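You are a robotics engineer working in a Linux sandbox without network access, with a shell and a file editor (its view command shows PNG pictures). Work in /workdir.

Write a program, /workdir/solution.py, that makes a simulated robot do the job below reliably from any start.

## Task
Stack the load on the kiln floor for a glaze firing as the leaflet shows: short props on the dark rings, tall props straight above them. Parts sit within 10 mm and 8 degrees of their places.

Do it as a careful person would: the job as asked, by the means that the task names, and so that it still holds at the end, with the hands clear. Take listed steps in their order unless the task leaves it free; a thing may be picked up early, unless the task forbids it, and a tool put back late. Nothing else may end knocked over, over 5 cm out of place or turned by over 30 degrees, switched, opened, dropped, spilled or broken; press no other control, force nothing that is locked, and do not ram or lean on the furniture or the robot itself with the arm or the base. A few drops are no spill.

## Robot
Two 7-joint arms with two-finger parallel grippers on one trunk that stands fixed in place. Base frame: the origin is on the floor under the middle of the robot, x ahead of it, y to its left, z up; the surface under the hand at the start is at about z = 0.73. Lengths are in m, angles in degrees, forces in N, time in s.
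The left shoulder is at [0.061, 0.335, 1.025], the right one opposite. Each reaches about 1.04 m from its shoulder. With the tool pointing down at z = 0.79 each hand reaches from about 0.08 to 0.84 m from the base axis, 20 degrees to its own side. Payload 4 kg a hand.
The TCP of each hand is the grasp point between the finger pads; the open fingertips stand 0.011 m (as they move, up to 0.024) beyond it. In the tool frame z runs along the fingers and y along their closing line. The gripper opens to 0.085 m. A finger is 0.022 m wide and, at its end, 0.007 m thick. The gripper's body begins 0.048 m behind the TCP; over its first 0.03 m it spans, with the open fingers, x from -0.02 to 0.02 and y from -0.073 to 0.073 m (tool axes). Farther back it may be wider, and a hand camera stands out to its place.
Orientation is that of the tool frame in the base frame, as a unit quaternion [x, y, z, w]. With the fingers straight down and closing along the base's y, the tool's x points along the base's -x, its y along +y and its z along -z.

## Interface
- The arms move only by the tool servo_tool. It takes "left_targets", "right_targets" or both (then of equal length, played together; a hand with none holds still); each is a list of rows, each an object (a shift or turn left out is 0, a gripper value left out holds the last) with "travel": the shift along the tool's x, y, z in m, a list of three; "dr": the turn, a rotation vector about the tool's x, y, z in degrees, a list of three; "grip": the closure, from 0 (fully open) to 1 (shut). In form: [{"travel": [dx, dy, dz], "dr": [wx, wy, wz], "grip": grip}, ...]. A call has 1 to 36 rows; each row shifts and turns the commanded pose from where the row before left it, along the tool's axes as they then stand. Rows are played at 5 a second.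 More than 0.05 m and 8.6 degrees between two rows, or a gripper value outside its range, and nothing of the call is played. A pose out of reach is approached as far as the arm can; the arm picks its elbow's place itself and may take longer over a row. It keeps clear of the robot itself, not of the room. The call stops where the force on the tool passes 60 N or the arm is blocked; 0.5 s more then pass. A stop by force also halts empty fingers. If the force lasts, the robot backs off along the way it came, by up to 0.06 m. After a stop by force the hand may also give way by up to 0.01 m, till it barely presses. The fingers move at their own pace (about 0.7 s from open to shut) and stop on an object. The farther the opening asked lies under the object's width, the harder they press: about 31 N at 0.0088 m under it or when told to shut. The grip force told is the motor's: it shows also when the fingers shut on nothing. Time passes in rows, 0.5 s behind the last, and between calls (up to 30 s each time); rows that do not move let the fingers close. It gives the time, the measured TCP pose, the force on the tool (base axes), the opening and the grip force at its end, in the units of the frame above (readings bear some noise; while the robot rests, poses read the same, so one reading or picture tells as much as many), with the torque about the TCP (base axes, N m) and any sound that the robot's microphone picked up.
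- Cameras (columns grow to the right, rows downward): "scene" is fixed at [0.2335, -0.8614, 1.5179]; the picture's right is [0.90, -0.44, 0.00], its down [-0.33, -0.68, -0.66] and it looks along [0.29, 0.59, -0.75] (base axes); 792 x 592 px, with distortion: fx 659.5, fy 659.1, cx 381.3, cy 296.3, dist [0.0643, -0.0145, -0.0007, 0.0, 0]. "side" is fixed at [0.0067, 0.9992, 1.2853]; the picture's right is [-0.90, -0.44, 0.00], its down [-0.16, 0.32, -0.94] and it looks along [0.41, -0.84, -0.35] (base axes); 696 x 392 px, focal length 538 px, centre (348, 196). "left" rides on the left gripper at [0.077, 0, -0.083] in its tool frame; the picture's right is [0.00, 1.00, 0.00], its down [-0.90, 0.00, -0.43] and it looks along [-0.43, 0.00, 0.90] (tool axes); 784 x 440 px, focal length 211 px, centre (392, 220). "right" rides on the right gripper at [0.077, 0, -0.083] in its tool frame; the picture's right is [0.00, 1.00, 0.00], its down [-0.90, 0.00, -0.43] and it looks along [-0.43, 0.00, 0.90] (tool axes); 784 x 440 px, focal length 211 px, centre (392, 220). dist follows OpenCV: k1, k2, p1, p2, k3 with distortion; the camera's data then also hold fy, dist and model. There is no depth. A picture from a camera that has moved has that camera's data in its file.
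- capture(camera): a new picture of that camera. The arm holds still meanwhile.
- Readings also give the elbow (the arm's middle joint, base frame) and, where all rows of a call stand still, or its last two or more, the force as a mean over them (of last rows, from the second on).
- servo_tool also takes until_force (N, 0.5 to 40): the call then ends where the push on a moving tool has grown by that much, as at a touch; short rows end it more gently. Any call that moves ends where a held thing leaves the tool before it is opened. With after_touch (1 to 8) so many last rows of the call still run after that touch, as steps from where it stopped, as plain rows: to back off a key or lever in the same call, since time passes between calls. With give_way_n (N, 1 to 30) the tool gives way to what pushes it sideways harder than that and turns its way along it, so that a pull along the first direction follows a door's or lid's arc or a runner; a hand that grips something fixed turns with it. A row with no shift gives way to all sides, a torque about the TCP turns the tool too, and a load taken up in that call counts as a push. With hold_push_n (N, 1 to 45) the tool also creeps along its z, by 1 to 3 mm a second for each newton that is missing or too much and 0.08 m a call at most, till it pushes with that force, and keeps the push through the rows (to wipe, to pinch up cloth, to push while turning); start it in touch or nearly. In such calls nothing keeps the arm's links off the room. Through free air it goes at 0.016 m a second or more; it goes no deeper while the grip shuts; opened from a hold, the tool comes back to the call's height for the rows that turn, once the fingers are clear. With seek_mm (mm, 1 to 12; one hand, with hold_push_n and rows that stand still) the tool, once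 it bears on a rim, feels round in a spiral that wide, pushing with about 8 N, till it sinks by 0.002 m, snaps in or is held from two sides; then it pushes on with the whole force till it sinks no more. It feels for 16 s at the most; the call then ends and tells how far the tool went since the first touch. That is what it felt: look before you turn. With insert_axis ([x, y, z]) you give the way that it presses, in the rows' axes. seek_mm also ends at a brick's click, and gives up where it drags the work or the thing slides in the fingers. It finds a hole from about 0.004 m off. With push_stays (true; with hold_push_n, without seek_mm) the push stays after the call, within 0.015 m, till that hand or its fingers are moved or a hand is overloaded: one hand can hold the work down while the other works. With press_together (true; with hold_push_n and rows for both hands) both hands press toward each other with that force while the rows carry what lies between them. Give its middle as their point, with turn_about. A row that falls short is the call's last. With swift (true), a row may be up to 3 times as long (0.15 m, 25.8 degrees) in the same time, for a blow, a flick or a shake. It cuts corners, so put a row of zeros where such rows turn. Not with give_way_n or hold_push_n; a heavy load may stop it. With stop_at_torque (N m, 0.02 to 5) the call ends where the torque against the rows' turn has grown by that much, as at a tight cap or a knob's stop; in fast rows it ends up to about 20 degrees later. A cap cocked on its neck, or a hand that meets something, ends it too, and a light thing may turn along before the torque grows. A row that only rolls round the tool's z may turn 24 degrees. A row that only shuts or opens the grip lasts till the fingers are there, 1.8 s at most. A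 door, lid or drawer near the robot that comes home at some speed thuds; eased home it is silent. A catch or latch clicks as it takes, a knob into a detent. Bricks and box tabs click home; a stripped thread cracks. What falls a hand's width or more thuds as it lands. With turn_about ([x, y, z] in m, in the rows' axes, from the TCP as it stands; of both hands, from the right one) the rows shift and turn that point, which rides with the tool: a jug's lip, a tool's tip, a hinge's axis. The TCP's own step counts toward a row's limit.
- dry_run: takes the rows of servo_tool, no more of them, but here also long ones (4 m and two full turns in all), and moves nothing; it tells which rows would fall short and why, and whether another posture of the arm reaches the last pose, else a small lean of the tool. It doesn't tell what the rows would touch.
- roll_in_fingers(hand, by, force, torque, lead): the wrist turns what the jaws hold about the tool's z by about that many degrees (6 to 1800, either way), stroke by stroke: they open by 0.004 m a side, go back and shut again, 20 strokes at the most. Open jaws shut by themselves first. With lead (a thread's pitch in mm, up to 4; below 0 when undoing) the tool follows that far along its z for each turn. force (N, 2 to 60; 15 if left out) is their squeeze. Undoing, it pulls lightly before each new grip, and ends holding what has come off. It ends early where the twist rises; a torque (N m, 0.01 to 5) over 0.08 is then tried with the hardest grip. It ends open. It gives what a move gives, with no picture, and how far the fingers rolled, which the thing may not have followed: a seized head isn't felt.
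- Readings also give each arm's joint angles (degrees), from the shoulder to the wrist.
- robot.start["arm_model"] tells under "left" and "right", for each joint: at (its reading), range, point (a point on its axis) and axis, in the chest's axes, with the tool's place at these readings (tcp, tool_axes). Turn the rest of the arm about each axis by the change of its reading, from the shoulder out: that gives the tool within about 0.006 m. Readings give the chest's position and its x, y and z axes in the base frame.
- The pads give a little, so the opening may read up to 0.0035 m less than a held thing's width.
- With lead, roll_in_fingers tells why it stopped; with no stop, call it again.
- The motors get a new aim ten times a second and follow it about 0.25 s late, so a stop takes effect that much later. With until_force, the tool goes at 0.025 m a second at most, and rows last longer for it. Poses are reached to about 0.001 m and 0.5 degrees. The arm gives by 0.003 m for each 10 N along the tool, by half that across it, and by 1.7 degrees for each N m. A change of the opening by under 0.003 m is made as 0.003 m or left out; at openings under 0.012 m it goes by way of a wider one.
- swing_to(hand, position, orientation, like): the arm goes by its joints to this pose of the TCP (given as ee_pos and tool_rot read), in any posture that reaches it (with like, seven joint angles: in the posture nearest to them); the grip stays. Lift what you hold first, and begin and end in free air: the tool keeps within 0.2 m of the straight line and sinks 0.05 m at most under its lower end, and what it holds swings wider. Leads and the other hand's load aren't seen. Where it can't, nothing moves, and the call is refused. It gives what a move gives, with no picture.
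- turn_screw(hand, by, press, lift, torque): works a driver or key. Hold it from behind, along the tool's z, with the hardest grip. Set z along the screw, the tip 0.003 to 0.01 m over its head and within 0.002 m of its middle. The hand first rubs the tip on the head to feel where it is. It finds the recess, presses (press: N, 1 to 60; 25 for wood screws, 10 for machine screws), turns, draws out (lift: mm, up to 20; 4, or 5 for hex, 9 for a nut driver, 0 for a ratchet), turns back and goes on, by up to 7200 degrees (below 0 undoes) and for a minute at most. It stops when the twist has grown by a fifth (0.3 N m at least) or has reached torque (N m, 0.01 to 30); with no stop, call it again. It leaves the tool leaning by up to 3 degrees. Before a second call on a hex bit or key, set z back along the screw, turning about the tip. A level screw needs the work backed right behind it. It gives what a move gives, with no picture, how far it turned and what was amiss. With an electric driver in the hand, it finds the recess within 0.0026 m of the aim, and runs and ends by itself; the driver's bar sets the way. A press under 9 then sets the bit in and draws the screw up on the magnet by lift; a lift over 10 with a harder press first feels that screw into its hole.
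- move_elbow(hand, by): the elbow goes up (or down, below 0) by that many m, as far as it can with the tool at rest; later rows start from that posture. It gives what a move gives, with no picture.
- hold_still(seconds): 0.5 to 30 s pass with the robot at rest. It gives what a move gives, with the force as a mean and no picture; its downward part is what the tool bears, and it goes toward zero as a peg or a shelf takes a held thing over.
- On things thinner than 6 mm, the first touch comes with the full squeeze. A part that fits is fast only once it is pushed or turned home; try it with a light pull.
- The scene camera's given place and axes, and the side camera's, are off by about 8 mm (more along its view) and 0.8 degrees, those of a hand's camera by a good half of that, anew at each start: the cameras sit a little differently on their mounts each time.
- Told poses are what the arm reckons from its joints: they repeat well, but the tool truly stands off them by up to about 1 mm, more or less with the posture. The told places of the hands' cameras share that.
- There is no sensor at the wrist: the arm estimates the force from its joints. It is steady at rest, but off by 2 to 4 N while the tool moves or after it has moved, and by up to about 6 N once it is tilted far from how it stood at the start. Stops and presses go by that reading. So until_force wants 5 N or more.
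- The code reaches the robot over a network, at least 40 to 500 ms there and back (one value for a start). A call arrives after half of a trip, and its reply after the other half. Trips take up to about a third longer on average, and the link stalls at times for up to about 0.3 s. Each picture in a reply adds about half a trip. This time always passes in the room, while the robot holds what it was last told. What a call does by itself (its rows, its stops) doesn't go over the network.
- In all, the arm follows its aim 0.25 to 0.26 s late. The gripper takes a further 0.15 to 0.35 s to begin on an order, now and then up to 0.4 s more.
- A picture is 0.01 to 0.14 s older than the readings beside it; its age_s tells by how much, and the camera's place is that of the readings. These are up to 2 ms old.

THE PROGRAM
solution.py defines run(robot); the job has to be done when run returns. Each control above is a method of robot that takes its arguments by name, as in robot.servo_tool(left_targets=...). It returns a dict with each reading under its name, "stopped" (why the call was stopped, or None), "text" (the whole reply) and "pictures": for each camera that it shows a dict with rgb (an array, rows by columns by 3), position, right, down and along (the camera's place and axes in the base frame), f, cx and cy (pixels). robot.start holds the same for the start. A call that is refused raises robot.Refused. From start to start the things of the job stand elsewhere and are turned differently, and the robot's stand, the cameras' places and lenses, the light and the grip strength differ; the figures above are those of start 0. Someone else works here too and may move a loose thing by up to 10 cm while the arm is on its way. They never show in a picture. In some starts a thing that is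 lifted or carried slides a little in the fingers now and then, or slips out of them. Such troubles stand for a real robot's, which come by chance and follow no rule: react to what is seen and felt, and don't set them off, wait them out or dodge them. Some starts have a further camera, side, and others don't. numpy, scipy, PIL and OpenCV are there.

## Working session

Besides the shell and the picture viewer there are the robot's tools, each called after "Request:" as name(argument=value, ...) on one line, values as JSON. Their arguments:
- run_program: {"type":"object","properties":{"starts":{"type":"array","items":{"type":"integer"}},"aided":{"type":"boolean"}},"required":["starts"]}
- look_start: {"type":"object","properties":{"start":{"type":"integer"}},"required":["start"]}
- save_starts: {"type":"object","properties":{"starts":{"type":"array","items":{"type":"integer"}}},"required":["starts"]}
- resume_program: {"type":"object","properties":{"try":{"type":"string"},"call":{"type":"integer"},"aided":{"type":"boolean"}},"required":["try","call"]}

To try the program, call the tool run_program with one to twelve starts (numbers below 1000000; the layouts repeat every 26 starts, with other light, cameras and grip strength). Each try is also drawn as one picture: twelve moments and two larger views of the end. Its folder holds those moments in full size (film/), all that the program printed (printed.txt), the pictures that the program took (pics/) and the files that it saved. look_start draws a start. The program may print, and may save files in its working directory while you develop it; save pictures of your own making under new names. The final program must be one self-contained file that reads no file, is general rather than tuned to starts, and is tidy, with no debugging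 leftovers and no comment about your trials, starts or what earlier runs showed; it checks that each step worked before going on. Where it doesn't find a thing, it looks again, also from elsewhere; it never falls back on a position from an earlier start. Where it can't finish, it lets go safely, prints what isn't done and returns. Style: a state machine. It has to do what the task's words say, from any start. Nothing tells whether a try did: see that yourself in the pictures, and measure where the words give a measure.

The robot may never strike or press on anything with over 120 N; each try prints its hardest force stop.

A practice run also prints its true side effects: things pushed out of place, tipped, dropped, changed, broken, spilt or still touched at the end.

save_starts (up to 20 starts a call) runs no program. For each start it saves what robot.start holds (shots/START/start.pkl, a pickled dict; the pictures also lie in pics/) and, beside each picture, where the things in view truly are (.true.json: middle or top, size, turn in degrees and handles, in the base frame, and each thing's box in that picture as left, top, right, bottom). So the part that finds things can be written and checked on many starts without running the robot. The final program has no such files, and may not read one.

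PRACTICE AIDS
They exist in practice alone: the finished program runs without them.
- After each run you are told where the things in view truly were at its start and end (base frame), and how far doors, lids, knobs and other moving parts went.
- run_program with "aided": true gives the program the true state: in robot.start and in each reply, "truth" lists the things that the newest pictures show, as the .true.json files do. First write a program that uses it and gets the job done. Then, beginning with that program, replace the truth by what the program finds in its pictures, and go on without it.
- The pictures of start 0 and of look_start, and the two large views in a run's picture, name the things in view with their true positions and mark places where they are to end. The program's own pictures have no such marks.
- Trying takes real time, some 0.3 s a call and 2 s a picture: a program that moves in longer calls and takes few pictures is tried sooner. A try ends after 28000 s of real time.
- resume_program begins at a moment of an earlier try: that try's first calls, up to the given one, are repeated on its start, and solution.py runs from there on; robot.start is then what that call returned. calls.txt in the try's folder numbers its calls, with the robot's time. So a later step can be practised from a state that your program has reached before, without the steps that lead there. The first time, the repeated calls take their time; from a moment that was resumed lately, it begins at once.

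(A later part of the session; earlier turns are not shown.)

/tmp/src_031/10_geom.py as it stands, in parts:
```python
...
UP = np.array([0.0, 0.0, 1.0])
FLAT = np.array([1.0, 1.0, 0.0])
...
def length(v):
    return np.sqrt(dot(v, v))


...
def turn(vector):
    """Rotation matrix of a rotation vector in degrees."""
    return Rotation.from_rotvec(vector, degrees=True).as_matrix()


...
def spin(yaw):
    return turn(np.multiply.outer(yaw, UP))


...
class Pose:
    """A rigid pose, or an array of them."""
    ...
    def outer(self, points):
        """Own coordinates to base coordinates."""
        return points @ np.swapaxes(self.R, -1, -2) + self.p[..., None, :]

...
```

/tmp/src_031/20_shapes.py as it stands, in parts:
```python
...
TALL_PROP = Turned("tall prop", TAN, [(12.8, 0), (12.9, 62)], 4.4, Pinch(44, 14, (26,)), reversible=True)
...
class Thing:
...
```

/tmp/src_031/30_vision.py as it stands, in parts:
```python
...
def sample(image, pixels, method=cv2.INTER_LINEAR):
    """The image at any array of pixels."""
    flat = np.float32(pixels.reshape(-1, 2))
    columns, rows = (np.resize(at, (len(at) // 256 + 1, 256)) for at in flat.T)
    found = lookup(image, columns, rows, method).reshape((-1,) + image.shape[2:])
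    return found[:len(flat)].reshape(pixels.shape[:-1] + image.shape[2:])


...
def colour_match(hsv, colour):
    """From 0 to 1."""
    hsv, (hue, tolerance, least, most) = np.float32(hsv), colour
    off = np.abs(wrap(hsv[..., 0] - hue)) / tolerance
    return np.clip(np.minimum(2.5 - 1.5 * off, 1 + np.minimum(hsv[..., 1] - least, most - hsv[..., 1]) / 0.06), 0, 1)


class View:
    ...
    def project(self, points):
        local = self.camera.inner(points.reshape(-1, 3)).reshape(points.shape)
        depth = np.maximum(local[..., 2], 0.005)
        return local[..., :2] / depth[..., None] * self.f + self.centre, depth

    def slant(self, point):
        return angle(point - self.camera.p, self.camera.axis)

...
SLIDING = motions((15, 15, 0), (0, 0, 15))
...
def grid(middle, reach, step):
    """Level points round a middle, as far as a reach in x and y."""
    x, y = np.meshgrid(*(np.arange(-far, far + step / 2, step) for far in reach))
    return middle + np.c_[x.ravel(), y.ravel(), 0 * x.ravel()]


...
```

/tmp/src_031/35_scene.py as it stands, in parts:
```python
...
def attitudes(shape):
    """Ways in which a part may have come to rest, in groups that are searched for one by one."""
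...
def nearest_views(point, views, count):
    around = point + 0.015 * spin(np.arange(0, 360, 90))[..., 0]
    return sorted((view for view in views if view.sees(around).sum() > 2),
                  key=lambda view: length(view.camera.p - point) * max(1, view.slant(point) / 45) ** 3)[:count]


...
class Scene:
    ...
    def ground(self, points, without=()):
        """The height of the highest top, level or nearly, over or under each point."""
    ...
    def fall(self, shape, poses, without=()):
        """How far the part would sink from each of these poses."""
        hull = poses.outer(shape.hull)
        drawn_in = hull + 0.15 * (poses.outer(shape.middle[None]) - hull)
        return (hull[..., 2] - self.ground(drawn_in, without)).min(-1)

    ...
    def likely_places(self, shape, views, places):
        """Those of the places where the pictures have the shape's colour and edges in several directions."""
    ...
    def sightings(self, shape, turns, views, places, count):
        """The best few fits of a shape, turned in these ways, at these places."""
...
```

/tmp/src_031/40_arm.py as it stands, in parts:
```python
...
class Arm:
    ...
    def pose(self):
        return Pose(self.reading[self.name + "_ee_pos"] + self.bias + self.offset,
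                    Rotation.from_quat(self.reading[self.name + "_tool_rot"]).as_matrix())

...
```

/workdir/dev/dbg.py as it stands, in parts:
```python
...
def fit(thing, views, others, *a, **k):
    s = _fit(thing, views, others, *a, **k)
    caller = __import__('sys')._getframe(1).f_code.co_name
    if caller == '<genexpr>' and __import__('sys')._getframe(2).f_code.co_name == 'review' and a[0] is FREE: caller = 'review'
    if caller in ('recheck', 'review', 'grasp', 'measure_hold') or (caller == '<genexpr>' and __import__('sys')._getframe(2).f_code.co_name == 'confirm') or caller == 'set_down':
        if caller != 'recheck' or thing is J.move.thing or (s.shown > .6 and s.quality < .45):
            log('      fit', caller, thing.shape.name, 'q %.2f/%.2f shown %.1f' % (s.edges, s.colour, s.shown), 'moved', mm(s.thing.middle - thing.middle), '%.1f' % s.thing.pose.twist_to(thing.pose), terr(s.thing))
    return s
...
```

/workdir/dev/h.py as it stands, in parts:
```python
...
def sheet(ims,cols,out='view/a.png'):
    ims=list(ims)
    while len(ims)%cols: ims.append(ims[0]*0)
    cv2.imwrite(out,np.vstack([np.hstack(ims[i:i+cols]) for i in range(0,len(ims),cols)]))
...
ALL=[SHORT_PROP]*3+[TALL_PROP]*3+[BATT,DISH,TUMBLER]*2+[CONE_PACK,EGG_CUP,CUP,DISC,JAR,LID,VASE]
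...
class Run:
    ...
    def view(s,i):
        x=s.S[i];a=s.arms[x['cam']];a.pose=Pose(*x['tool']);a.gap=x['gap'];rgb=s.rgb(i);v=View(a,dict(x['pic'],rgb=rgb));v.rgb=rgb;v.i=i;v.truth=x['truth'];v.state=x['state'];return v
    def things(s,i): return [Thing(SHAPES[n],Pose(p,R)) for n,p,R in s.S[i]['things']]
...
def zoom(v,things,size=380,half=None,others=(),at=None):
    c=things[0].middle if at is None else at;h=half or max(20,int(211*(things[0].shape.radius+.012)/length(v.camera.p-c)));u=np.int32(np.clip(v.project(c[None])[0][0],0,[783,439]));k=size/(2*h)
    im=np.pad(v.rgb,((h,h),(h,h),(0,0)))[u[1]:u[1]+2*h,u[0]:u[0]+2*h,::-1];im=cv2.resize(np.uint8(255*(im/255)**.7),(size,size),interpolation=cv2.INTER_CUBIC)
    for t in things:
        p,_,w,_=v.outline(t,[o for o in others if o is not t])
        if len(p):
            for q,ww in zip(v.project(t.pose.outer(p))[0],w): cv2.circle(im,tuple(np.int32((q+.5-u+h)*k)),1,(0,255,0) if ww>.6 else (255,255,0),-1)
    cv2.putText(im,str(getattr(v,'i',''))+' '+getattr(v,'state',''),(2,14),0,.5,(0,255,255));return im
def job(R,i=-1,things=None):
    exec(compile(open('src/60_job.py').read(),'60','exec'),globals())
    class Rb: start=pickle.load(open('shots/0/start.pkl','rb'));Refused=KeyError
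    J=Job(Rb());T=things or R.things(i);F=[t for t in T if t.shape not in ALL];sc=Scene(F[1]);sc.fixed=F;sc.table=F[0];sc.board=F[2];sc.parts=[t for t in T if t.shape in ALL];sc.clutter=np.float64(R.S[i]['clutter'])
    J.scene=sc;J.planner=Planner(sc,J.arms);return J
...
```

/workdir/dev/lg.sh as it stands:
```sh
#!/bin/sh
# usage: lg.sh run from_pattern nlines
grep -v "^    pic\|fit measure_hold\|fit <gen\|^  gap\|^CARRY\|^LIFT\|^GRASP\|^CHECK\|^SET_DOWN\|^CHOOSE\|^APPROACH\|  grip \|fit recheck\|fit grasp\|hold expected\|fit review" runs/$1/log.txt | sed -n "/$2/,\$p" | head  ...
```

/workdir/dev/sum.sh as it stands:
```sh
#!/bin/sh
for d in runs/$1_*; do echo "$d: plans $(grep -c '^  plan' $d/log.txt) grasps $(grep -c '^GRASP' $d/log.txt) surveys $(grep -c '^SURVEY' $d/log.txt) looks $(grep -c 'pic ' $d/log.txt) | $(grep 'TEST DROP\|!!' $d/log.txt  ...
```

Request:
run_program(starts=[88,89,90,91,92,93,80,81,82,83], aided=true)

```text
start 88: the program ran to its end; ended at 921 s after 474 calls; force stops 0; side effects: none; picture: runs/032_start88/film.png
truly, at the start (base frame, m): kiln floor middle [0.513, 0.0, 0.761], turned -90.0 degrees; short kiln prop middle [0.309, 0.369, 0.76], turned 101.0 degrees; short kiln prop middle [0.557, 0.383, 0.76], turned -49.0 degrees; short kiln prop middle [0.35, 0.24, 0.76], turned -90.0 degrees; vented kiln batt middle [0.555, 0.255, 0.751], turned -90.0 degrees; tall kiln prop middle [0.512, -0.444, 0.743], turned 1.0 degrees; tall kiln prop middle [0.376, -0.456, 0.761], turned -111.0 degrees; tall kiln prop middle [0.437, -0.328, 0.77], turned 3.0 degrees; vented kiln batt middle [0.555, -0.255, 0.751], turned -90.0 degrees; salt dish middle [0.475, 0.41, 0.749], turned 162.0 degrees; small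 tumbler middle [0.463, -0.449, 0.749], turned -176.0 degrees; salt dish middle [0.43, 0.275, 0.752], turned -90.0 degrees; small tumbler middle [0.43, -0.28, 0.764], turned -90.0 degrees; cone pack middle [0.447, 0.223, 0.756], turned 1.0 degrees; egg cup middle [0.392, -0.191, 0.76], turned 81.0 degrees; little jar middle [0.415, 0.168, 0.76], turned 8.0 degrees
truly, at the end (base frame, m): kiln floor middle [0.513, 0.0, 0.761], turned -90.0 degrees; short kiln prop middle [0.569, 0.001, 0.805], turned 159.0 degrees; short kiln prop middle [0.473, -0.065, 0.805], turned -153.0 degrees; short kiln prop middle [0.474, 0.066, 0.805], turned 122.0 degrees; vented kiln batt middle [0.521, 0.0, 0.901], turned -90.0 degrees; tall kiln prop middle [0.569, -0.003, 0.866], turned -80.0 degrees; tall kiln prop middle [0.475, -0.066, 0.866], turned 37.0 degrees; tall kiln prop middle [0.473, 0.066, 0.866], turned -102.0 degrees; vented kiln batt middle [0.521, 0.0, 0.83], turned -90.0 degrees; salt dish middle [0.55, -0.058, 0.797], turned -47.0 degrees; small tumbler middle [0.55, -0.059, 0.86], turned 0.0 degrees; salt dish middle [0.549, 0.058, 0.797], turned -150.0 degrees; small tumbler middle [0.55, 0.057, 0.86], turned 45.0 degrees; cone pack middle [0.479, 0.0, 0.801], turned -90.0 degrees; egg cup middle [0.479, 0.0, 0.856], turned -131.0 degrees; little jar middle [0.548, 0.057, 0.927], turned -81.0 degrees
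Halted in CARRY: stopped in row 8 (right hand): the held thing left the tool; the commanded pose is now the measured one
The load is stacked.
t 920 calls 474 pics 172 real 745 cpu 88 mem 303

start 89: the program ran to its end; ended at 842 s after 413 calls; force stops 0; side effects: none; picture: runs/032_start89/film.png
truly, at the start (base frame, m): kiln floor middle [0.463, 0.05, 0.761], turned -90.0 degrees; short kiln prop middle [0.297, 0.363, 0.76], turned 120.0 degrees; short kiln prop middle [0.347, 0.386, 0.76], turned -69.0 degrees; short kiln prop middle [0.37, 0.288, 0.76], turned -117.0 degrees; vented kiln batt middle [0.505, 0.305, 0.751], turned -90.0 degrees; tall kiln prop middle [0.316, -0.403, 0.761], turned 124.0 degrees; tall kiln prop middle [0.319, -0.217, 0.77], turned 35.0 degrees; tall kiln prop middle [0.369, -0.401, 0.743], turned 180.0 degrees; vented kiln batt middle [0.505, -0.205, 0.751], turned -90.0 degrees; salt dish middle [0.371, 0.464, 0.748], turned 18.0 degrees; small tumbler middle [0.353, -0.298, 0.764], turned 166.0 degrees; salt dish middle [0.448, 0.427, 0.752], turned 3.0 degrees; small tumbler middle [0.502, -0.418, 0.755], turned -168.0 degrees; cone pack middle [0.3, 0.22, 0.756], turned -90.0 degrees; egg cup middle [0.38, -0.155, 0.76], turned -90.0 degrees; little jar middle [0.365, 0.219, 0.76], turned 148.0 degrees
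truly, at the end (base frame, m): kiln floor middle [0.463, 0.05, 0.761], turned -90.0 degrees; short kiln prop middle [0.518, 0.05, 0.805], turned 158.0 degrees; short kiln prop middle [0.424, 0.116, 0.805], turned -86.0 degrees; vented kiln batt middle [0.47, 0.05, 0.83], turned -90.0 degrees; tall kiln prop middle [0.425, -0.016, 0.866], turned -85.0 degrees; tall kiln prop middle [0.422, 0.116, 0.866], turned 155.0 degrees; tall kiln prop middle [0.515, 0.05, 0.866], turned -41.0 degrees; vented kiln batt middle [0.471, 0.05, 0.901], turned -90.0 degrees; salt dish middle [0.499, -0.009, 0.797], turned -24.0 degrees; small tumbler middle [0.499, 0.108, 0.86], turned 105.0 degrees; salt dish middle [0.497, 0.108, 0.797], turned 18.0 degrees; small tumbler middle [0.5, -0.008, 0.86], turned 44.0 degrees; cone pack middle [0.428, 0.05, 0.801], turned -90.0 degrees; egg cup middle [0.428, 0.051, 0.856], turned 0.0 degrees; little jar middle [0.499, 0.109, 0.927], turned -151.0 degrees; little jar lid middle [0.498, 0.108, 0.955], turned 166.0 degrees
The load is stacked.
t 842 calls 413 pics 150 real 671 cpu 53 mem 295

start 90: the program ran to its end; ended at 802 s after 417 calls; force stops 0; side effects: none; picture: runs/032_start90/film.png
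truly, at the start (base frame, m): kiln floor middle [0.513, -0.05, 0.761], turned -90.0 degrees; short kiln prop middle [0.347, 0.344, 0.76], turned -6.0 degrees; short kiln prop middle [0.319, 0.258, 0.76], turned 161.0 degrees; short kiln prop middle [0.35, 0.19, 0.76], turned -90.0 degrees; vented kiln batt middle [0.555, 0.205, 0.751], turned -90.0 degrees; tall kiln prop middle [0.389, -0.554, 0.761], turned 47.0 degrees; tall kiln prop middle [0.477, -0.526, 0.761], turned -52.0 degrees; tall kiln prop middle [0.441, -0.288, 0.77], turned 13.0 degrees; vented kiln batt middle [0.555, -0.305, 0.751], turned -90.0 degrees; salt dish middle [0.499, 0.346, 0.752], turned 48.0 degrees; small tumbler middle [0.419, -0.504, 0.749], turned -1.0 degrees; salt dish middle [0.436, 0.261, 0.752], turned -39.0 degrees; small tumbler middle [0.332, -0.43, 0.764], turned 38.0 degrees; cone pack middle [0.354, 0.137, 0.756], turned -9.0 degrees; egg cup middle [0.558, -0.432, 0.76], turned -5.0 degrees; little jar middle [0.43, 0.14, 0.76], turned -90.0 degrees
truly, at the end (base frame, m): kiln floor middle [0.513, -0.05, 0.761], turned -90.0 degrees; short kiln prop middle [0.568, -0.05, 0.805], turned -157.0 degrees; short kiln prop middle [0.474, -0.116, 0.805], turned 73.0 degrees; short kiln prop middle [0.473, 0.016, 0.805], turned 105.0 degrees; vented kiln batt middle [0.521, -0.05, 0.901], turned -90.0 degrees; tall kiln prop middle [0.566, -0.05, 0.866], turned 151.0 degrees; tall kiln prop middle [0.473, -0.116, 0.866], turned -53.0 degrees; tall kiln prop middle [0.473, 0.016, 0.866], turned 75.0 degrees; vented kiln batt middle [0.521, -0.05, 0.83], turned -90.0 degrees; salt dish middle [0.549, -0.109, 0.797], turned 1.0 degrees; small tumbler middle [0.549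, -0.107, 0.86], turned -90.0 degrees; salt dish middle [0.55, 0.009, 0.797], turned -98.0 degrees; small tumbler middle [0.549, 0.008, 0.86], turned -8.0 degrees; cone pack middle [0.479, -0.05, 0.801], turned -90.0 degrees; egg cup middle [0.479, -0.05, 0.856], turned -168.0 degrees; little jar middle [0.549, 0.008, 0.927], turned 150.0 degrees
The load is stacked.
t 802 calls 417 pics 147 real 647 cpu 51 mem 303

start 91: the program ran to its end; ended at 1395 s after 632 calls; force stops 0; side effects: none; picture: runs/032_start91/film.png
truly, at the start (base frame, m): kiln floor middle [0.463, 0.05, 0.761], turned -90.0 degrees; short kiln prop middle [0.438, 0.479, 0.743], turned -180.0 degrees; short kiln prop middle [0.382, 0.449, 0.76], turned 42.0 degrees; short kiln prop middle [0.282, 0.292, 0.76], turned 176.0 degrees; vented kiln batt middle [0.505, 0.305, 0.751], turned -90.0 degrees; tall kiln prop middle [0.528, -0.392, 0.761], turned -5.0 degrees; tall kiln prop middle [0.439, -0.325, 0.77], turned -27.0 degrees; tall kiln prop middle [0.641, -0.223, 0.743], turned -94.0 degrees; vented kiln batt middle [0.505, -0.205, 0.751], turned -90.0 degrees; salt dish middle [0.318, 0.412, 0.752], turned 180.0 degrees; small tumbler middle [0.422, -0.417, 0.755], turned 3.0 degrees; salt dish middle [0.38, 0.325, 0.752], turned -90.0 degrees; small tumbler middle [0.34, -0.199, 0.764], turned 52.0 degrees; cone pack middle [0.269, -0.007, 0.756], turned -151.0 degrees; egg cup middle [0.342, -0.312, 0.76], turned -21.0 degrees; little jar middle [0.38, 0.24, 0.76], turned -90.0 degrees
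truly, at the end (base frame, m): kiln floor middle [0.463, 0.05, 0.761], turned -90.0 degrees; short kiln prop middle [0.517, 0.05, 0.805], turned 3.0 degrees; short kiln prop middle [0.424, -0.015, 0.805], turned -93.0 degrees; short kiln prop middle [0.423, 0.117, 0.805], turned 84.0 degrees; vented kiln batt middle [0.47, 0.05, 0.83], turned -90.0 degrees; tall kiln prop middle [0.423, -0.015, 0.866], turned 26.0 degrees; tall kiln prop middle [0.423, 0.117, 0.866], turned -118.0 degrees; tall kiln prop middle [0.519, 0.053, 0.866], turned -49.0 degrees; vented kiln batt middle [0.47, 0.051, 0.901], turned -90.0 degrees; salt dish middle [0.499, -0.007, 0.797], turned -135.0 degrees; small tumbler middle [0.5, -0.007, 0.86], turned -74.0 degrees; salt dish middle [0.499, 0.109, 0.797], turned 165.0 degrees; small tumbler middle [0.5, 0.108, 0.86], turned -39.0 degrees; cone pack middle [0.429, 0.05, 0.801], turned -90.0 degrees; egg cup middle [0.428, 0.051, 0.856], turned 83.0 degrees; little jar middle [0.499, 0.109, 0.927], turned -15.0 degrees
The load is stacked.
t 1395 calls 632 pics 246 real 946 cpu 87 mem 302

start 92: the program ran to its end; ended at 892 s after 468 calls; force stops 0; side effects: none; picture: runs/032_start92/film.png
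truly, at the start (base frame, m): kiln floor middle [0.474, 0.087, 0.761], turned 95.0 degrees; short kiln prop middle [0.396, 0.398, 0.76], turned -85.0 degrees; short kiln prop middle [0.304, 0.433, 0.76], turned 130.0 degrees; short kiln prop middle [0.3, 0.29, 0.76], turned -90.0 degrees; vented kiln batt middle [0.505, 0.305, 0.751], turned -90.0 degrees; tall kiln prop middle [0.438, -0.345, 0.77], turned 12.0 degrees; tall kiln prop middle [0.398, -0.416, 0.761], turned 169.0 degrees; tall kiln prop middle [0.33, -0.235, 0.77], turned 20.0 degrees; vented kiln batt middle [0.505, -0.205, 0.751], turned -90.0 degrees; salt dish middle [0.478, 0.46, 0.749], turned 139.0 degrees; small tumbler middle [0.313, -0.34, 0.764], turned -152.0 degrees; salt dish middle [0.38, 0.325, 0.752], turned -90.0 degrees; small tumbler middle [0.392, -0.253, 0.764], turned -33.0 degrees; cone pack middle [0.3, 0.22, 0.756], turned -90.0 degrees; egg cup middle [0.483, -0.388, 0.749], turned -177.0 degrees; little jar middle [0.359, 0.25, 0.76], turned 121.0 degrees
truly, at the end (base frame, m): kiln floor middle [0.474, 0.087, 0.761], turned 95.0 degrees; short kiln prop middle [0.508, 0.157, 0.805], turned -66.0 degrees; short kiln prop middle [0.42, 0.082, 0.805], turned 30.0 degrees; short kiln prop middle [0.519, 0.025, 0.805], turned 78.0 degrees; vented kiln batt middle [0.465, 0.087, 0.83], turned -85.0 degrees; tall kiln prop middle [0.508, 0.157, 0.866], turned -57.0 degrees; tall kiln prop middle [0.42, 0.082, 0.866], turned -37.0 degrees; tall kiln prop middle [0.518, 0.024, 0.866], turned -99.0 degrees; vented kiln batt middle [0.466, 0.086, 0.901], turned -86.0 degrees; salt dish middle [0.433, 0.141, 0.797], turned -85.0 degrees; small tumbler middle [0.435, 0.143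, 0.86], turned 122.0 degrees; salt dish middle [0.443, 0.026, 0.797], turned -162.0 degrees; small tumbler middle [0.443, 0.026, 0.86], turned 77.0 degrees; cone pack middle [0.508, 0.089, 0.801], turned 95.0 degrees; egg cup middle [0.509, 0.09, 0.856], turned 34.0 degrees; little jar middle [0.443, 0.027, 0.927], turned 171.0 degrees
Halted in APPROACH: the right arm fell short
The load is stacked.
t 892 calls 468 pics 167 real 719 cpu 66 mem 302

start 93: the program ran to its end; ended at 863 s after 432 calls; force stops 0; side effects: none; picture: runs/032_start93/film.png
truly, at the start (base frame, m): kiln floor middle [0.566, 0.051, 0.761], turned -90.0 degrees; short kiln prop middle [0.371, 0.341, 0.76], turned -20.0 degrees; short kiln prop middle [0.465, 0.477, 0.743], turned -2.0 degrees; short kiln prop middle [0.586, 0.187, 0.76], turned 91.0 degrees; vented kiln batt middle [0.606, 0.307, 0.751], turned -90.0 degrees; tall kiln prop middle [0.391, -0.285, 0.77], turned 139.0 degrees; tall kiln prop middle [0.539, -0.34, 0.77], turned -89.0 degrees; tall kiln prop middle [0.578, -0.431, 0.761], turned 54.0 degrees; vented kiln batt middle [0.61, -0.203, 0.751], turned -90.0 degrees; salt dish middle [0.503, 0.46, 0.749], turned 125.0 degrees; small tumbler middle [0.597, -0.338, 0.764], turned 62.0 degrees; salt dish middle [0.36, 0.417, 0.752], turned 119.0 degrees; small tumbler middle [0.424, -0.344, 0.764], turned -70.0 degrees; cone pack middle [0.401, 0.22, 0.756], turned -90.0 degrees; egg cup middle [0.484, -0.154, 0.76], turned -90.0 degrees; little jar middle [0.481, 0.241, 0.76], turned -90.0 degrees
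truly, at the end (base frame, m): kiln floor middle [0.566, 0.051, 0.761], turned -90.0 degrees; short kiln prop middle [0.528, -0.014, 0.805], turned -124.0 degrees; short kiln prop middle [0.621, 0.052, 0.805], turned 161.0 degrees; short kiln prop middle [0.526, 0.117, 0.805], turned 2.0 degrees; vented kiln batt middle [0.573, 0.051, 0.901], turned -89.0 degrees; tall kiln prop middle [0.527, 0.117, 0.866], turned 80.0 degrees; tall kiln prop middle [0.527, -0.015, 0.866], turned -89.0 degrees; tall kiln prop middle [0.621, 0.053, 0.866], turned -140.0 degrees; vented kiln batt middle [0.573, 0.052, 0.83], turned -90.0 degrees; salt dish middle [0.601, 0.109, 0.797], turned -88.0 degrees; small tumbler middle [0.601, 0.11, 0.86], turned -105.0 degrees; salt dish middle [0.601, -0.005, 0.797], turned -45.0 degrees; small tumbler middle [0.602, -0.005, 0.86], turned -55.0 degrees; cone pack middle [0.532, 0.051, 0.801], turned -90.0 degrees; egg cup middle [0.531, 0.052, 0.856], turned 31.0 degrees; little jar middle [0.601, 0.109, 0.927], turned 105.0 degrees
The load is stacked.
t 863 calls 432 pics 158 real 684 cpu 76 mem 303

start 80: the program ran to its end; ended at 745 s after 409 calls; force stops 0; side effects: none; picture: runs/032_start80/film.png
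truly, at the start (base frame, m): kiln floor middle [0.563, -0.05, 0.761], turned -90.0 degrees; short kiln prop middle [0.396, 0.343, 0.76], turned 15.0 degrees; short kiln prop middle [0.566, 0.324, 0.76], turned -154.0 degrees; short kiln prop middle [0.4, 0.19, 0.76], turned -90.0 degrees; vented kiln batt middle [0.605, 0.205, 0.751], turned -90.0 degrees; tall kiln prop middle [0.388, -0.281, 0.77], turned 106.0 degrees; tall kiln prop middle [0.4, -0.437, 0.77], turned 52.0 degrees; tall kiln prop middle [0.499, -0.47, 0.761], turned -25.0 degrees; vented kiln batt middle [0.605, -0.305, 0.751], turned -90.0 degrees; salt dish middle [0.476, 0.359, 0.749], turned -128.0 degrees; small tumbler middle [0.578, -0.434, 0.764], turned -9.0 degrees; salt dish middle [0.471, 0.253, 0.752], turned -59.0 degrees; small tumbler middle [0.48, -0.33, 0.764], turned -90.0 degrees; cone pack middle [0.383, 0.094, 0.756], turned 0.0 degrees; egg cup middle [0.48, -0.255, 0.76], turned -90.0 degrees; little jar middle [0.48, 0.14, 0.76], turned -90.0 degrees
truly, at the end (base frame, m): kiln floor middle [0.563, -0.05, 0.761], turned -90.0 degrees; short kiln prop middle [0.619, -0.049, 0.805], turned -150.0 degrees; short kiln prop middle [0.523, -0.116, 0.805], turned 117.0 degrees; short kiln prop middle [0.523, 0.016, 0.805], turned 3.0 degrees; vented kiln batt middle [0.571, -0.05, 0.901], turned 90.0 degrees; tall kiln prop middle [0.523, 0.016, 0.866], turned -133.0 degrees; tall kiln prop middle [0.525, -0.117, 0.866], turned -7.0 degrees; tall kiln prop middle [0.619, -0.05, 0.866], turned -38.0 degrees; vented kiln batt middle [0.571, -0.05, 0.83], turned -90.0 degrees; salt dish middle [0.6, -0.106, 0.797], turned 42.0 degrees; small tumbler middle [0.6, -0.108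, 0.86], turned 35.0 degrees; salt dish middle [0.598, 0.009, 0.797], turned 167.0 degrees; small tumbler middle [0.598, 0.009, 0.86], turned -44.0 degrees; cone pack middle [0.528, -0.05, 0.801], turned -89.0 degrees; egg cup middle [0.529, -0.05, 0.856], turned -58.0 degrees; little jar middle [0.599, 0.008, 0.927], turned 15.0 degrees
The load is stacked.
t 745 calls 409 pics 146 real 637 cpu 52 mem 303

start 81: the program ran to its end; ended at 960 s after 475 calls; force stops 0; side effects: none; picture: runs/032_start81/film.png
truly, at the start (base frame, m): kiln floor middle [0.413, -0.05, 0.761], turned -90.0 degrees; short kiln prop middle [0.222, 0.233, 0.76], turned 0.0 degrees; short kiln prop middle [0.391, 0.391, 0.743], turned -2.0 degrees; short kiln prop middle [0.254, 0.172, 0.76], turned 73.0 degrees; vented kiln batt middle [0.455, 0.205, 0.751], turned -90.0 degrees; tall kiln prop middle [0.267, -0.298, 0.77], turned 98.0 degrees; tall kiln prop middle [0.24, -0.488, 0.743], turned 180.0 degrees; tall kiln prop middle [0.238, -0.347, 0.77], turned -24.0 degrees; vented kiln batt middle [0.455, -0.305, 0.751], turned -90.0 degrees; salt dish middle [0.309, 0.33, 0.752], turned -116.0 degrees; small tumbler middle [0.333, -0.352, 0.764], turned -9.0 degrees; salt dish middle [0.33, 0.225, 0.752], turned -90.0 degrees; small tumbler middle [0.43, -0.496, 0.749], turned -5.0 degrees; cone pack middle [0.25, 0.12, 0.756], turned -90.0 degrees; egg cup middle [0.319, -0.293, 0.76], turned -170.0 degrees; little jar middle [0.331, 0.158, 0.76], turned 0.0 degrees
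truly, at the end (base frame, m): kiln floor middle [0.413, -0.05, 0.761], turned -90.0 degrees; short kiln prop middle [0.374, -0.116, 0.805], turned -165.0 degrees; short kiln prop middle [0.471, -0.048, 0.805], turned 74.0 degrees; short kiln prop middle [0.374, 0.016, 0.805], turned -108.0 degrees; vented kiln batt middle [0.421, -0.05, 0.83], turned 90.0 degrees; tall kiln prop middle [0.374, 0.016, 0.866], turned 37.0 degrees; tall kiln prop middle [0.467, -0.049, 0.866], turned 26.0 degrees; tall kiln prop middle [0.374, -0.117, 0.866], turned -70.0 degrees; vented kiln batt middle [0.422, -0.05, 0.901], turned -90.0 degrees; salt dish middle [0.449, -0.108, 0.797], turned 94.0 degrees; small tumbler middle [0.45, 0.008, 0.86], turned -70.0 degrees; salt dish middle [0.448, 0.008, 0.797], turned -45.0 degrees; small tumbler middle [0.447, -0.105, 0.86], turned -180.0 degrees; cone pack middle [0.379, -0.05, 0.801], turned -90.0 degrees; egg cup middle [0.378, -0.05, 0.856], turned -21.0 degrees; little jar middle [0.449, 0.008, 0.927], turned -105.0 degrees
Halted in CARRY: stopped in row 7 (right hand): the held thing left the tool; the commanded pose is now the measured one
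The load is stacked.
t 960 calls 475 pics 172 real 731 cpu 66 mem 303

start 82: the program ran to its end; ended at 973 s after 460 calls; force stops 0; side effects: none; picture: runs/032_start82/film.png
truly, at the start (base frame, m): kiln floor middle [0.413, -0.05, 0.761], turned -90.0 degrees; short kiln prop middle [0.229, 0.315, 0.76], turned -104.0 degrees; short kiln prop middle [0.24, 0.265, 0.76], turned 42.0 degrees; short kiln prop middle [0.25, 0.19, 0.76], turned -90.0 degrees; vented kiln batt middle [0.455, 0.205, 0.751], turned -90.0 degrees; tall kiln prop middle [0.353, -0.318, 0.77], turned -115.0 degrees; tall kiln prop middle [0.258, -0.448, 0.77], turned 62.0 degrees; tall kiln prop middle [0.264, -0.348, 0.77], turned -123.0 degrees; vented kiln batt middle [0.455, -0.305, 0.751], turned -90.0 degrees; salt dish middle [0.389, 0.359, 0.749], turned -15.0 degrees; small tumbler middle [0.363, -0.502, 0.749], turned 4.0 degrees; salt dish middle [0.329, 0.242, 0.752], turned 72.0 degrees; small tumbler middle [0.405, -0.494, 0.749], turned 173.0 degrees; cone pack middle [0.238, 0.112, 0.756], turned -47.0 degrees; egg cup middle [0.24, -0.287, 0.76], turned -151.0 degrees; little jar middle [0.33, 0.14, 0.76], turned -90.0 degrees
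truly, at the end (base frame, m): kiln floor middle [0.413, -0.05, 0.761], turned -90.0 degrees; short kiln prop middle [0.467, -0.05, 0.805], turned 92.0 degrees; short kiln prop middle [0.373, -0.116, 0.805], turned -63.0 degrees; short kiln prop middle [0.373, 0.016, 0.805], turned 105.0 degrees; vented kiln batt middle [0.421, -0.051, 0.83], turned -90.0 degrees; tall kiln prop middle [0.373, 0.016, 0.866], turned -160.0 degrees; tall kiln prop middle [0.467, -0.05, 0.866], turned -133.0 degrees; tall kiln prop middle [0.374, -0.116, 0.866], turned -139.0 degrees; vented kiln batt middle [0.419, -0.05, 0.901], turned -90.0 degrees; salt dish middle [0.449, -0.109, 0.797], turned -60.0 degrees; small tumbler middle [0.449, 0.007, 0.86], turned -30.0 degrees; salt dish middle [0.449, 0.008, 0.797], turned 71.0 degrees; small tumbler middle [0.448, -0.108, 0.86], turned 151.0 degrees; cone pack middle [0.379, -0.051, 0.801], turned -90.0 degrees; egg cup middle [0.377, -0.049, 0.856], turned 30.0 degrees; little jar middle [0.448, 0.008, 0.927], turned 105.0 degrees
The load is stacked.
t 973 calls 460 pics 161 real 767 cpu 86 mem 303

start 83: the program ran to its end; ended at 802 s after 405 calls; force stops 0; side effects: none; picture: runs/032_start83/film.png
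truly, at the start (base frame, m): kiln floor middle [0.513, -0.1, 0.761], turned -90.0 degrees; short kiln prop middle [0.323, 0.217, 0.76], turned 17.0 degrees; short kiln prop middle [0.51, 0.276, 0.76], turned 115.0 degrees; short kiln prop middle [0.418, 0.123, 0.76], turned 107.0 degrees; vented kiln batt middle [0.555, 0.155, 0.751], turned -90.0 degrees; tall kiln prop middle [0.412, -0.55, 0.761], turned 123.0 degrees; tall kiln prop middle [0.432, -0.297, 0.77], turned -146.0 degrees; tall kiln prop middle [0.34, -0.452, 0.77], turned -49.0 degrees; vented kiln batt middle [0.555, -0.355, 0.751], turned -90.0 degrees; salt dish middle [0.446, 0.296, 0.752], turned -154.0 degrees; small tumbler middle [0.398, -0.483, 0.764], turned 5.0 degrees; salt dish middle [0.389, 0.183, 0.752], turned 52.0 degrees; small tumbler middle [0.415, -0.357, 0.764], turned -120.0 degrees; cone pack middle [0.332, 0.124, 0.756], turned -174.0 degrees; egg cup middle [0.525, -0.492, 0.76], turned -134.0 degrees; little jar middle [0.43, 0.052, 0.76], turned 102.0 degrees
truly, at the end (base frame, m): kiln floor middle [0.513, -0.1, 0.761], turned -90.0 degrees; short kiln prop middle [0.473, -0.166, 0.805], turned -122.0 degrees; short kiln prop middle [0.567, -0.1, 0.805], turned -19.0 degrees; short kiln prop middle [0.473, -0.034, 0.805], turned -12.0 degrees; vented kiln batt middle [0.519, -0.1, 0.83], turned -90.0 degrees; tall kiln prop middle [0.567, -0.1, 0.866], turned -177.0 degrees; tall kiln prop middle [0.472, -0.034, 0.866], turned -40.0 degrees; tall kiln prop middle [0.474, -0.166, 0.866], turned 89.0 degrees; vented kiln batt middle [0.522, -0.099, 0.901], turned -90.0 degrees; salt dish middle [0.55, -0.158, 0.797], turned -13.0 degrees; small tumbler middle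 [0.55, -0.158, 0.86], turned -39.0 degrees; salt dish middle [0.549, -0.041, 0.797], turned -120.0 degrees; small tumbler middle [0.548, -0.041, 0.86], turned 14.0 degrees; cone pack middle [0.48, -0.1, 0.801], turned -90.0 degrees; egg cup middle [0.48, -0.1, 0.856], turned -104.0 degrees; little jar middle [0.549, -0.042, 0.927], turned 33.0 degrees
The load is stacked.
t 802 calls 405 pics 144 real 617 cpu 49 mem 302
```

```bash
cd /workdir && dev/sum.sh 032 | cut -c1-170; grep "^END short" runs/032_start89/log.txt; echo; dev/lg.sh 032_start91 '^SURVEY' 200 150 | grep -v "^INSPECT" | head -70; echo; grep -B6 -A3 "FellShort" runs/032_start92/log.txt | cut -c1-330
```

```text
runs/032_start80: plans 19 grasps 19 surveys 1 looks 146 | 
runs/032_start81: plans 21 grasps 21 surveys 1 looks 172 | !! Halted stopped in row 7 (right hand): the held thing left the tool; th;
runs/032_start82: plans 21 grasps 21 surveys 1 looks 161 | 
runs/032_start83: plans 19 grasps 19 surveys 1 looks 144 | 
runs/032_start88: plans 22 grasps 22 surveys 1 looks 172 | !! Halted stopped in row 8 (right hand): the held thing left the tool; th;
runs/032_start89: plans 19 grasps 19 surveys 1 looks 150 | 
runs/032_start90: plans 19 grasps 19 surveys 1 looks 147 | 
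runs/032_start91: plans 20 grasps 19 surveys 6 looks 246 | 
runs/032_start92: plans 22 grasps 21 surveys 1 looks 167 | !! FellShort the right arm fell short;
runs/032_start93: plans 20 grasps 20 surveys 1 looks 158 | 
END short prop [-0.1,1.0,0.0] 0.0
END short prop [-0.1,-0.2,0.0] 0.0
END short prop [0.5,0.5,0.0] 0.0

SURVEY t=74 call 26
  missing ['tall prop']
  cpu 24
  missing ['tall prop']
  missing ['tall prop']
  missing ['tall prop']
  missing ['tall prop']
  missing ['tall prop']
  missing ['tall prop']
SURVEY t=239 call 85
  missing ['tall prop']
  missing ['tall prop']
  missing ['tall prop']
  missing ['tall prop']
  missing ['tall prop']
SURVEY t=382 call 133
  missing ['tall prop']
  missing ['tall prop']
  plan short prop [281.3,291.8,760.5] tilt 0 right  [423.2,116.2,786.0] cost 2.0+0.4 lean 0/0 open 24/24 ease 36/47
  missing ['tall prop']
  plan short prop [381.3,449.0,760.5] tilt 0 left  [423.3,-15.8,786.0] cost 1.6+1.5 lean 15/15 open 24/24 ease 34/47
  missing ['tall prop']
  plan short prop [437.6,478.7,743.4] tilt 90 left  [517.2,50.3,786.0] cost 5.1+3.3 lean 38/52 open 24/24 ease 49/30
  missing ['tall prop']
  plan cone pack [268.4,-6.9,757.0] tilt 0 left  [428.2,50.2,786.0] cost 3.4+0.5 lean 0/0 open 24/24 ease 17/32
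  missing ['tall prop']
  plan salt dish [379.1,324.9,752.4] tilt 0 left  [498.2,108.2,786.0] cost 1.2+1.0 lean 15/15 open 24/24 ease 26/47
  missing ['tall prop']
  plan salt dish [316.8,411.8,752.4] tilt 0 left  [498.3,-7.8,786.0] cost 1.4+0.9 lean 15/15 open 24/24 ease 20/43
  missing ['tall prop']
  missing ['tall prop']
  missing ['tall prop']
  plan batt [504.2,305.2,752.0] tilt 0 left  [470.2,50.2,828.0] cost 1.3+0.1 lean 0/0 open 10/10 ease 23/40
  missing ['tall prop']
  missing ['tall prop']
  plan tall prop [438.4,-324.9,770.5] tilt 0 right  [423.2,116.2,837.0] cost 1.5+1.1 lean 0/0 open 24/24 ease 19/48
  missing ['tall prop']
  plan tall prop [527.6,-392.0,761.5] tilt 0 right  [423.3,-15.8,837.0] cost 0.5+0.3 lean 0/0 open 24/24 ease 28/45
  missing ['tall prop']
SURVEY t=754 call 328
  missing ['tall prop']
  missing ['tall prop']
  missing ['tall prop']
  missing ['tall prop']
  missing ['tall prop']
SURVEY t=873 call 375
  missing ['tall prop']
  missing ['tall prop']
SURVEY t=929 call 400
  plan tall prop [640.0,-223.7,742.8] tilt 89 left  [517.2,50.3,837.0] cost 6.4+4.4 lean 31/60 open 24/24 ease 32/38
  plan egg cup [341.1,-312.2,760.4] tilt 0 right  [428.2,50.2,837.0] cost 1.9+1.7 lean 15/15 open 24/24 ease 22/46
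  plan egg cup [405.7,-293.7,760.4] tilt 0 right  [428.2,50.2,837.0] cost 1.0+1.1 lean 15/15 open 24/24 ease 35/46
  plan tumbler [339.2,-199.1,764.4] tilt 0 right  [498.2,108.2,837.0] cost 1.2+1.1 lean 15/15 open 24/24 ease 28/47
  plan tumbler [421.0,-417.2,755.4] tilt 0 right  [498.3,-7.8,837.0] cost 1.0+1.1 lean 15/15 open 24/24 ease 37/51
  plan batt [504.4,-204.8,752.0] tilt 0 right  [470.2,50.2,899.0] cost 1.2+0.2 lean 0/0 open 10/10 ease 25/46
  plan cup [267.2,213.9,756.5] tilt 0 right  [428.2,50.2,908.0] cost 1.2+0.4 lean 0/0 open 24/24 ease 43/46
  plan disc [299.3,-120.4,744.5] tilt 0 left  [498.3,-7.8,908.0] cost 2.1+1.1 lean 0/0 open 24/24 ease 31/45
  plan jar [378.9,240.1,760.4] tilt 0 left  [498.2,108.2,908.0] cost 1.1+0.9 lean 15/15 open 24/24 ease 30/46
  plan vase [266.1,-270.0,771.5] tilt 0 left  [498.6,-7.7,918.0] cost 1.7+0.7 lean 0/0 open 24/24 ease 44/36
      fit set_down disc q 0.70/0.91 shown 0.7 moved [-1.0,-0.3,0.0] 0.0 
  plan lid [304.1,145.0,753.2] tilt 0 left  [498.0,108.8,943.0] cost 3.1+2.3 lean 0/0 open 24/24 ease 9/43
      fit set_down jar q 0.65/0.91 shown 0.7 moved [-0.0,0.1,0.0] 0.0  err[-1.0,-0.1,0.4] tilt 0/0
FINISH t=1384 call 630
END short prop [-0.3,-0.4,0.0] 0.0
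END short prop [-1.0,-0.5,0.0] 0.0
END short prop [0.4,-1.6,0.0] 0.0
END cone pack [-0.0,-0.2,0.0] 0.0
END salt dish [-0.8,-0.3,0.0] 0.0
END salt dish [-0.3,-0.2,0.0] 0.0
END batt [0.3,-0.5,0.0] 0.0

      fit recheck egg cup q 0.63/1.00 shown 1.0 moved [0.1,0.1,0.0] 1.1  err[-1.8,0.7,1.8] tilt 90/82
INSPECT t=535 call 279
CHOOSE t=535 call 279
  plan egg cup [460.2,-384.3,750.8] tilt 90 right  [507.3,89.5,837.2] cost 8.6+2.6 lean 52/38 open 24/24 ease 6/37
APPROACH t=545 call 282
  short by [0.7,-7.1,0.3] 0.2 [56.0, 54.0, 45.0, 108.0, 18.0, 50.0, -122.0] ["right joints allow a turn about the tool's z of: [130.0, -340.0]"] force [1.2, -0.6, 0.1]
  !! FellShort the right arm fell short
RECOVER t=554 call 283
INSPECT t=555 call 284
    pic 102 call 286
```

```bash
cd /workdir && for d in runs/*_start13 runs/*_start39 runs/*_start65; do [ -f $d/log.txt ] && echo $d $(grep -c '^SURVEY' $d/log.txt) $(grep -m1 'plan tall prop \[6' $d/log.txt | cut -c1-60); done; cat > dev/t24.py <<'E'
exec(open('dev/h.py').read())
R=Run('032_start91');p=np.array([.641,-.223,.743]);T=R.things(len(R.S)-1);F=[t for t in R.things(30)]
print([(t.shape.name,t.pose.p.round(3)) for t in F if t.shape not in ALL]);cl=np.float64(R.S[30]['clutter']);print('clutter',len(cl),length(cl-p).min(),cl.min(0),cl.max(0))
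Rm=spin(-94.+0)@turn([0,90,0]);t0=Thing(TALL_PROP,Pose(p-Rm@TALL_PROP.middle,Rm))
i0=[k for k,s in enumerate(R.S) if s['focus'] is not None and s['things'][s['focus']][1][0]>.6][0];t0=R.things(i0)[R.S[i0]['focus']];print(t0.pose.axis)
idx=[k for k,s in enumerate(R.S) if s['state'] in('survey','find_kiln')][:22];V=[R.view(k) for k in idx]
near=nearest_views(p,V,8);O=[t for t in R.things(23)]
for v in near: s=fit(t0,[v],O,SLIDING);print(v.i,round(length(v.camera.p-p),3),round(v.slant(p)),'%.2f %.2f %.2f'%(s.edges,s.colour,s.shown))
s=fit(t0,near[:5],O);print('all %.2f %.2f %.2f'%(s.edges,s.colour,s.shown))
sc=job(R,23).scene;pl=np.array([p*FLAT]);pl[:,2]=sc.ground(pl);print(pl,sc.likely_places(TALL_PROP,V,grid(pl[0],(.02,.02),.003)).shape, sc.board.pose.p, sc.fall(TALL_PROP,t0.pose))
sheet([zoom(v,[t0],300,others=O) for v in near],4)
E
python3 dev/t24.py
```

```text
runs/014_start13 2 plan tall prop [639.2,-223.9,743.0] tilt 90 left [422.8,-
runs/015_start13 1 plan tall prop [639.5,-224.0,742.6] tilt 91 left [516.7,4
runs/021_start65 1
runs/024_start65 5
runs/025_start65 2 plan tall prop [639.8,-224.8,741.8] tilt 91 left [517.1,4
runs/028_start65 5
[('table', array([0.47 , 0.05 , 0.731])), ('kiln floor', array([0.47, 0.05, 0.74])), ('board', array([0.42 , 0.051, 0.731])), ('leaflet', array([0.691, 0.087, 0.86 ])), ('battens', array([0.504, 0.305, 0.74 ])), ('battens', array([ 0.504, -0.205,  0.74 ]))]
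clutter 2027 0.22687320757701687 [ 0.51220703 -0.75        0.74267578] [ 0.72802734 -0.44970703  0.86230469]
[ 0.99730647 -0.07233178  0.01216238]
10 0.257 40 0.75 1.00 0.80
9 0.298 49 0.58 1.00 0.82
5 0.416 41 0.50 1.00 1.00
11 0.307 50 0.76 0.92 0.84
4 0.479 32 0.58 1.00 0.50
0 0.512 37 0.55 1.00 1.00
1 0.414 48 0.64 1.00 1.00
6 0.526 15 0.68 1.00 1.00
all 0.61 0.98 4.01
[[ 0.641      -0.223       0.73050049]] (56, 3) [0.4199778  0.05094165 0.73050049] -0.0008315730762176177
```

View /workdir/view/a.png

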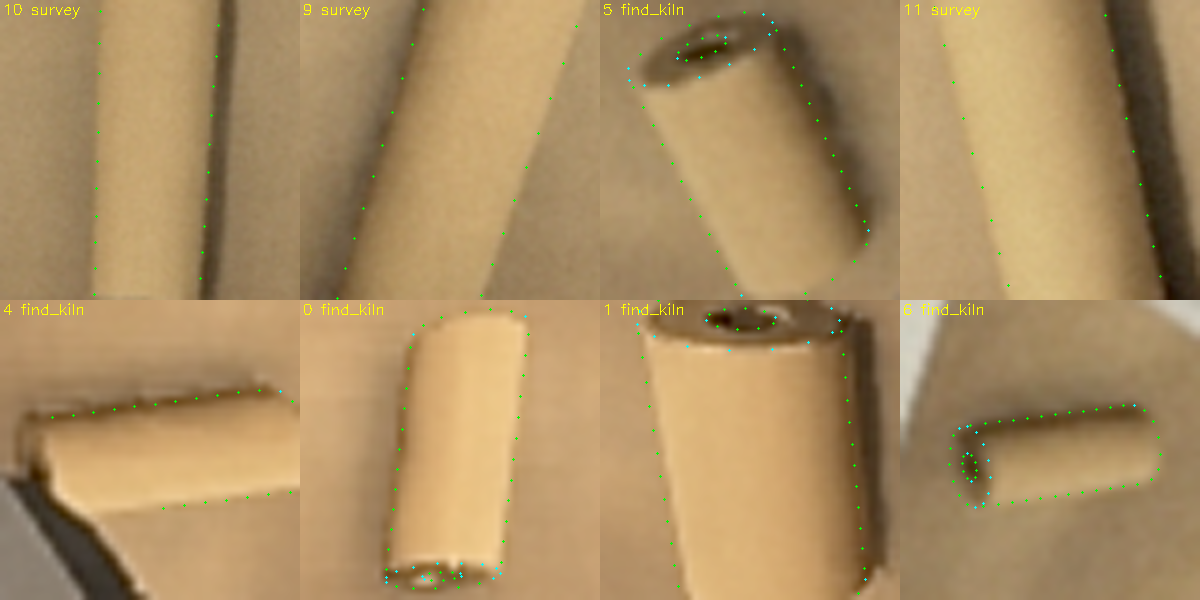

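```bash
cd /workdir && cat > dev/t25.py <<'E'
exec(open('dev/h.py').read())
R=Run('032_start91');p=np.array([.640,-.2237,.7428])
for a,b in ((0,21),(39,51)):
    st=[k for k,s in enumerate(R.S) if s['state'] in('survey','find_kiln')];idx=st[:21] if a==0 else st[21:33];print(idx)
    V=[R.view(k) for k in idx];J=job(R,idx[-1]+1);sc=J.scene
    G=grid(sc.board.pose.p+[.04,0,0],(.26,.62),.003);G=G*FLAT+np.outer(sc.ground(G),UP)
    L=sc.likely_places(TALL_PROP,V,G);d=length((L-p)*FLAT);print('likely',len(L),'nearest',d.min().round(4),(d<.01).sum())
    q=(p*FLAT+UP*.7305)[None];inside=q+UP*.013
    for v in V:
        px=v.project(inside)[0];w=sample(v.open,px,cv2.INTER_NEAREST)/length(q-v.camera.p)**4
        if w[0]>20: print(v.i,w.round(),sample(cv2.blur(colour_match(v.hsv,TALL_PROP.colour),(15,15)),px).round(2),sample(v.busy,px).round(3), 'px/mm %.2f'%(v.f/length(q-v.camera.p)[0]/1e3), v.faint)
    S=sc.sightings(TALL_PROP,attitudes(TALL_PROP)[0],V,G,16)
    print([((s.thing.middle*1e3).round().tolist(),round(s.quality,2)) for s in S])
E
python3 dev/t25.py; cat dev/t4.py
```

```text
[0, 1, 2, 3, 4, 5, 6, 7, 8, 9, 10, 11, 12, 13, 14, 15, 16, 17, 18, 19, 20]
likely 24394 nearest 0.011 0
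1 [32.] [1.] [0.219] px/mm 0.50 0.026295335963368416
3 [20.] [1.] [0.033] px/mm 0.45 0.03642132133245468
5 [31.] [1.] [0.223] px/mm 0.50 0.03462104871869087
9 [110.] [1.] [0.018] px/mm 0.68 0.040015123784542084
10 [190.] [1.] [0.006] px/mm 0.78 0.04543314129114151
11 [100.] [0.95] [0.006] px/mm 0.67 0.040995851159095764
[([222.0, -135.0, 741.0], np.float64(0.25)), ([217.0, 85.0, 734.0], np.float64(0.06)), ([437.0, 489.0, 743.0], np.float64(0.54)), ([222.0, 332.0, 741.0], np.float64(0.32)), ([221.0, -45.0, 740.0], np.float64(0.11)), ([222.0, 411.0, 742.0], np.float64(0.22)), ([224.0, -2.0, 744.0], np.float64(0.17)), ([218.0, 53.0, 736.0], np.float64(0.09)), ([222.0, 169.0, 742.0], np.float64(0.21)), ([222.0, -420.0, 741.0], np.float64(0.39)), ([223.0, -366.0, 742.0], np.float64(0.21)), ([223.0, -202.0, 743.0], np.float64(0.16)), ([222.0, 369.0, 742.0], np.float64(0.14)), ([224.0, 251.0, 743.0], np.float64(0.23)), ([218.0, 99.0, 736.0], np.float64(0.09)), ([222.0, 298.0, 742.0], np.float64(0.25))]
[36, 37, 38, 39, 40, 41, 42, 43, 44, 45, 46, 47]
likely 22458 nearest 0.011 0
42 [108.] [1.] [0.016] px/mm 0.68 0.041009120643138885
43 [190.] [1.] [0.006] px/mm 0.78 0.045303910970687866
44 [100.] [0.95] [0.007] px/mm 0.67 0.04109436273574829
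[([222.0, 333.0, 741.0], np.float64(0.34)), ([221.0, -108.0, 741.0], np.float64(0.29)), ([224.0, 90.0, 743.0], np.float64(0.22)), ([226.0, 31.0, 744.0], np.float64(0.33)), ([437.0, 489.0, 744.0], np.float64(0.53)), ([223.0, -43.0, 742.0], np.float64(0.31)), ([227.0, 165.0, 744.0], np.float64(0.32)), ([597.0, 266.0, 761.0], np.float64(0.19)), ([221.0, 411.0, 740.0], np.float64(0.2)), ([223.0, -201.0, 742.0], np.float64(0.19)), ([221.0, -364.0, 741.0], np.float64(0.22)), ([223.0, 117.0, 741.0], np.float64(0.2)), ([571.0, -54.0, 754.0], np.float64(0.12)), ([597.0, 98.0, 758.0], np.float64(0.17)), ([222.0, -420.0, 742.0], np.float64(0.35)), ([594.0, 217.0, 735.0], np.float64(0.05))]
exec(open('dev/h.py').read())
def job(run):
    T,V,fl=loadcal(run);S=[v for v in V if v.tag in('sur','first','cal')];t0=time.time()
    sc=Scene(fl);ok=sc.find_fixtures([v for v in S if v.tag!='cal']);t1=time.time()
    got=sc.find(ALL,S,grid(sc.board.pose.p+[.04,0,0],(.26,.62),.003),SEEN);t2=time.time();rest=list((Counter(ALL)-Counter(t.shape for t in sc.parts)).elements())
    for s in got: s.thing.sighting=s
    out=f'{run} {ok} clutter {len(sc.clutter)} t {t1-t0:.0f} {t2-t1:.0f} missing {[s.name for s in rest]} minq '+' '.join(f'{t.shape.name}:{t.sighting.edges:.2f}/{t.sighting.colour:.2f}' for t in sorted(sc.parts,key=lambda t:t.sighting.quality)[:3])
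    for t in T:
        if t['name'] in NAME:
            c=[p for p in sc.parts if p.shape is NAME[t['name']]]
            if not c: continue
            p=min(c,key=lambda p:length(p.middle-t['centre']));e=(p.middle-t['centre'])*1000
            de=wrap(heading(p.pose.R[:,0])-t['yaw'],p.shape.period) if p.shape.period else 0
            if length(e)>4.5 or abs(wrap(p.tilt-t['tilt'],180))>4 or abs(de)>3: out+=f"\n    {t['name']} {t['centre']} err {e.round(1)} tilt {p.tilt:.0f}/{t['tilt']} yaw {de:.0f} q {p.sighting.edges:.2f}/{p.sighting.colour:.2f}"
    dump(sc,run);return out
if __name__=='__main__':
    cv2.setNumThreads(1)
    import multiprocessing as mp
    with mp.get_context('fork').Pool(2) as P:
        for o in P.imap(job,[r for r in RUNS if len(sys.argv)<2 or r.split('start')[1] in sys.argv[1:]]): print(o,flush=True)
```

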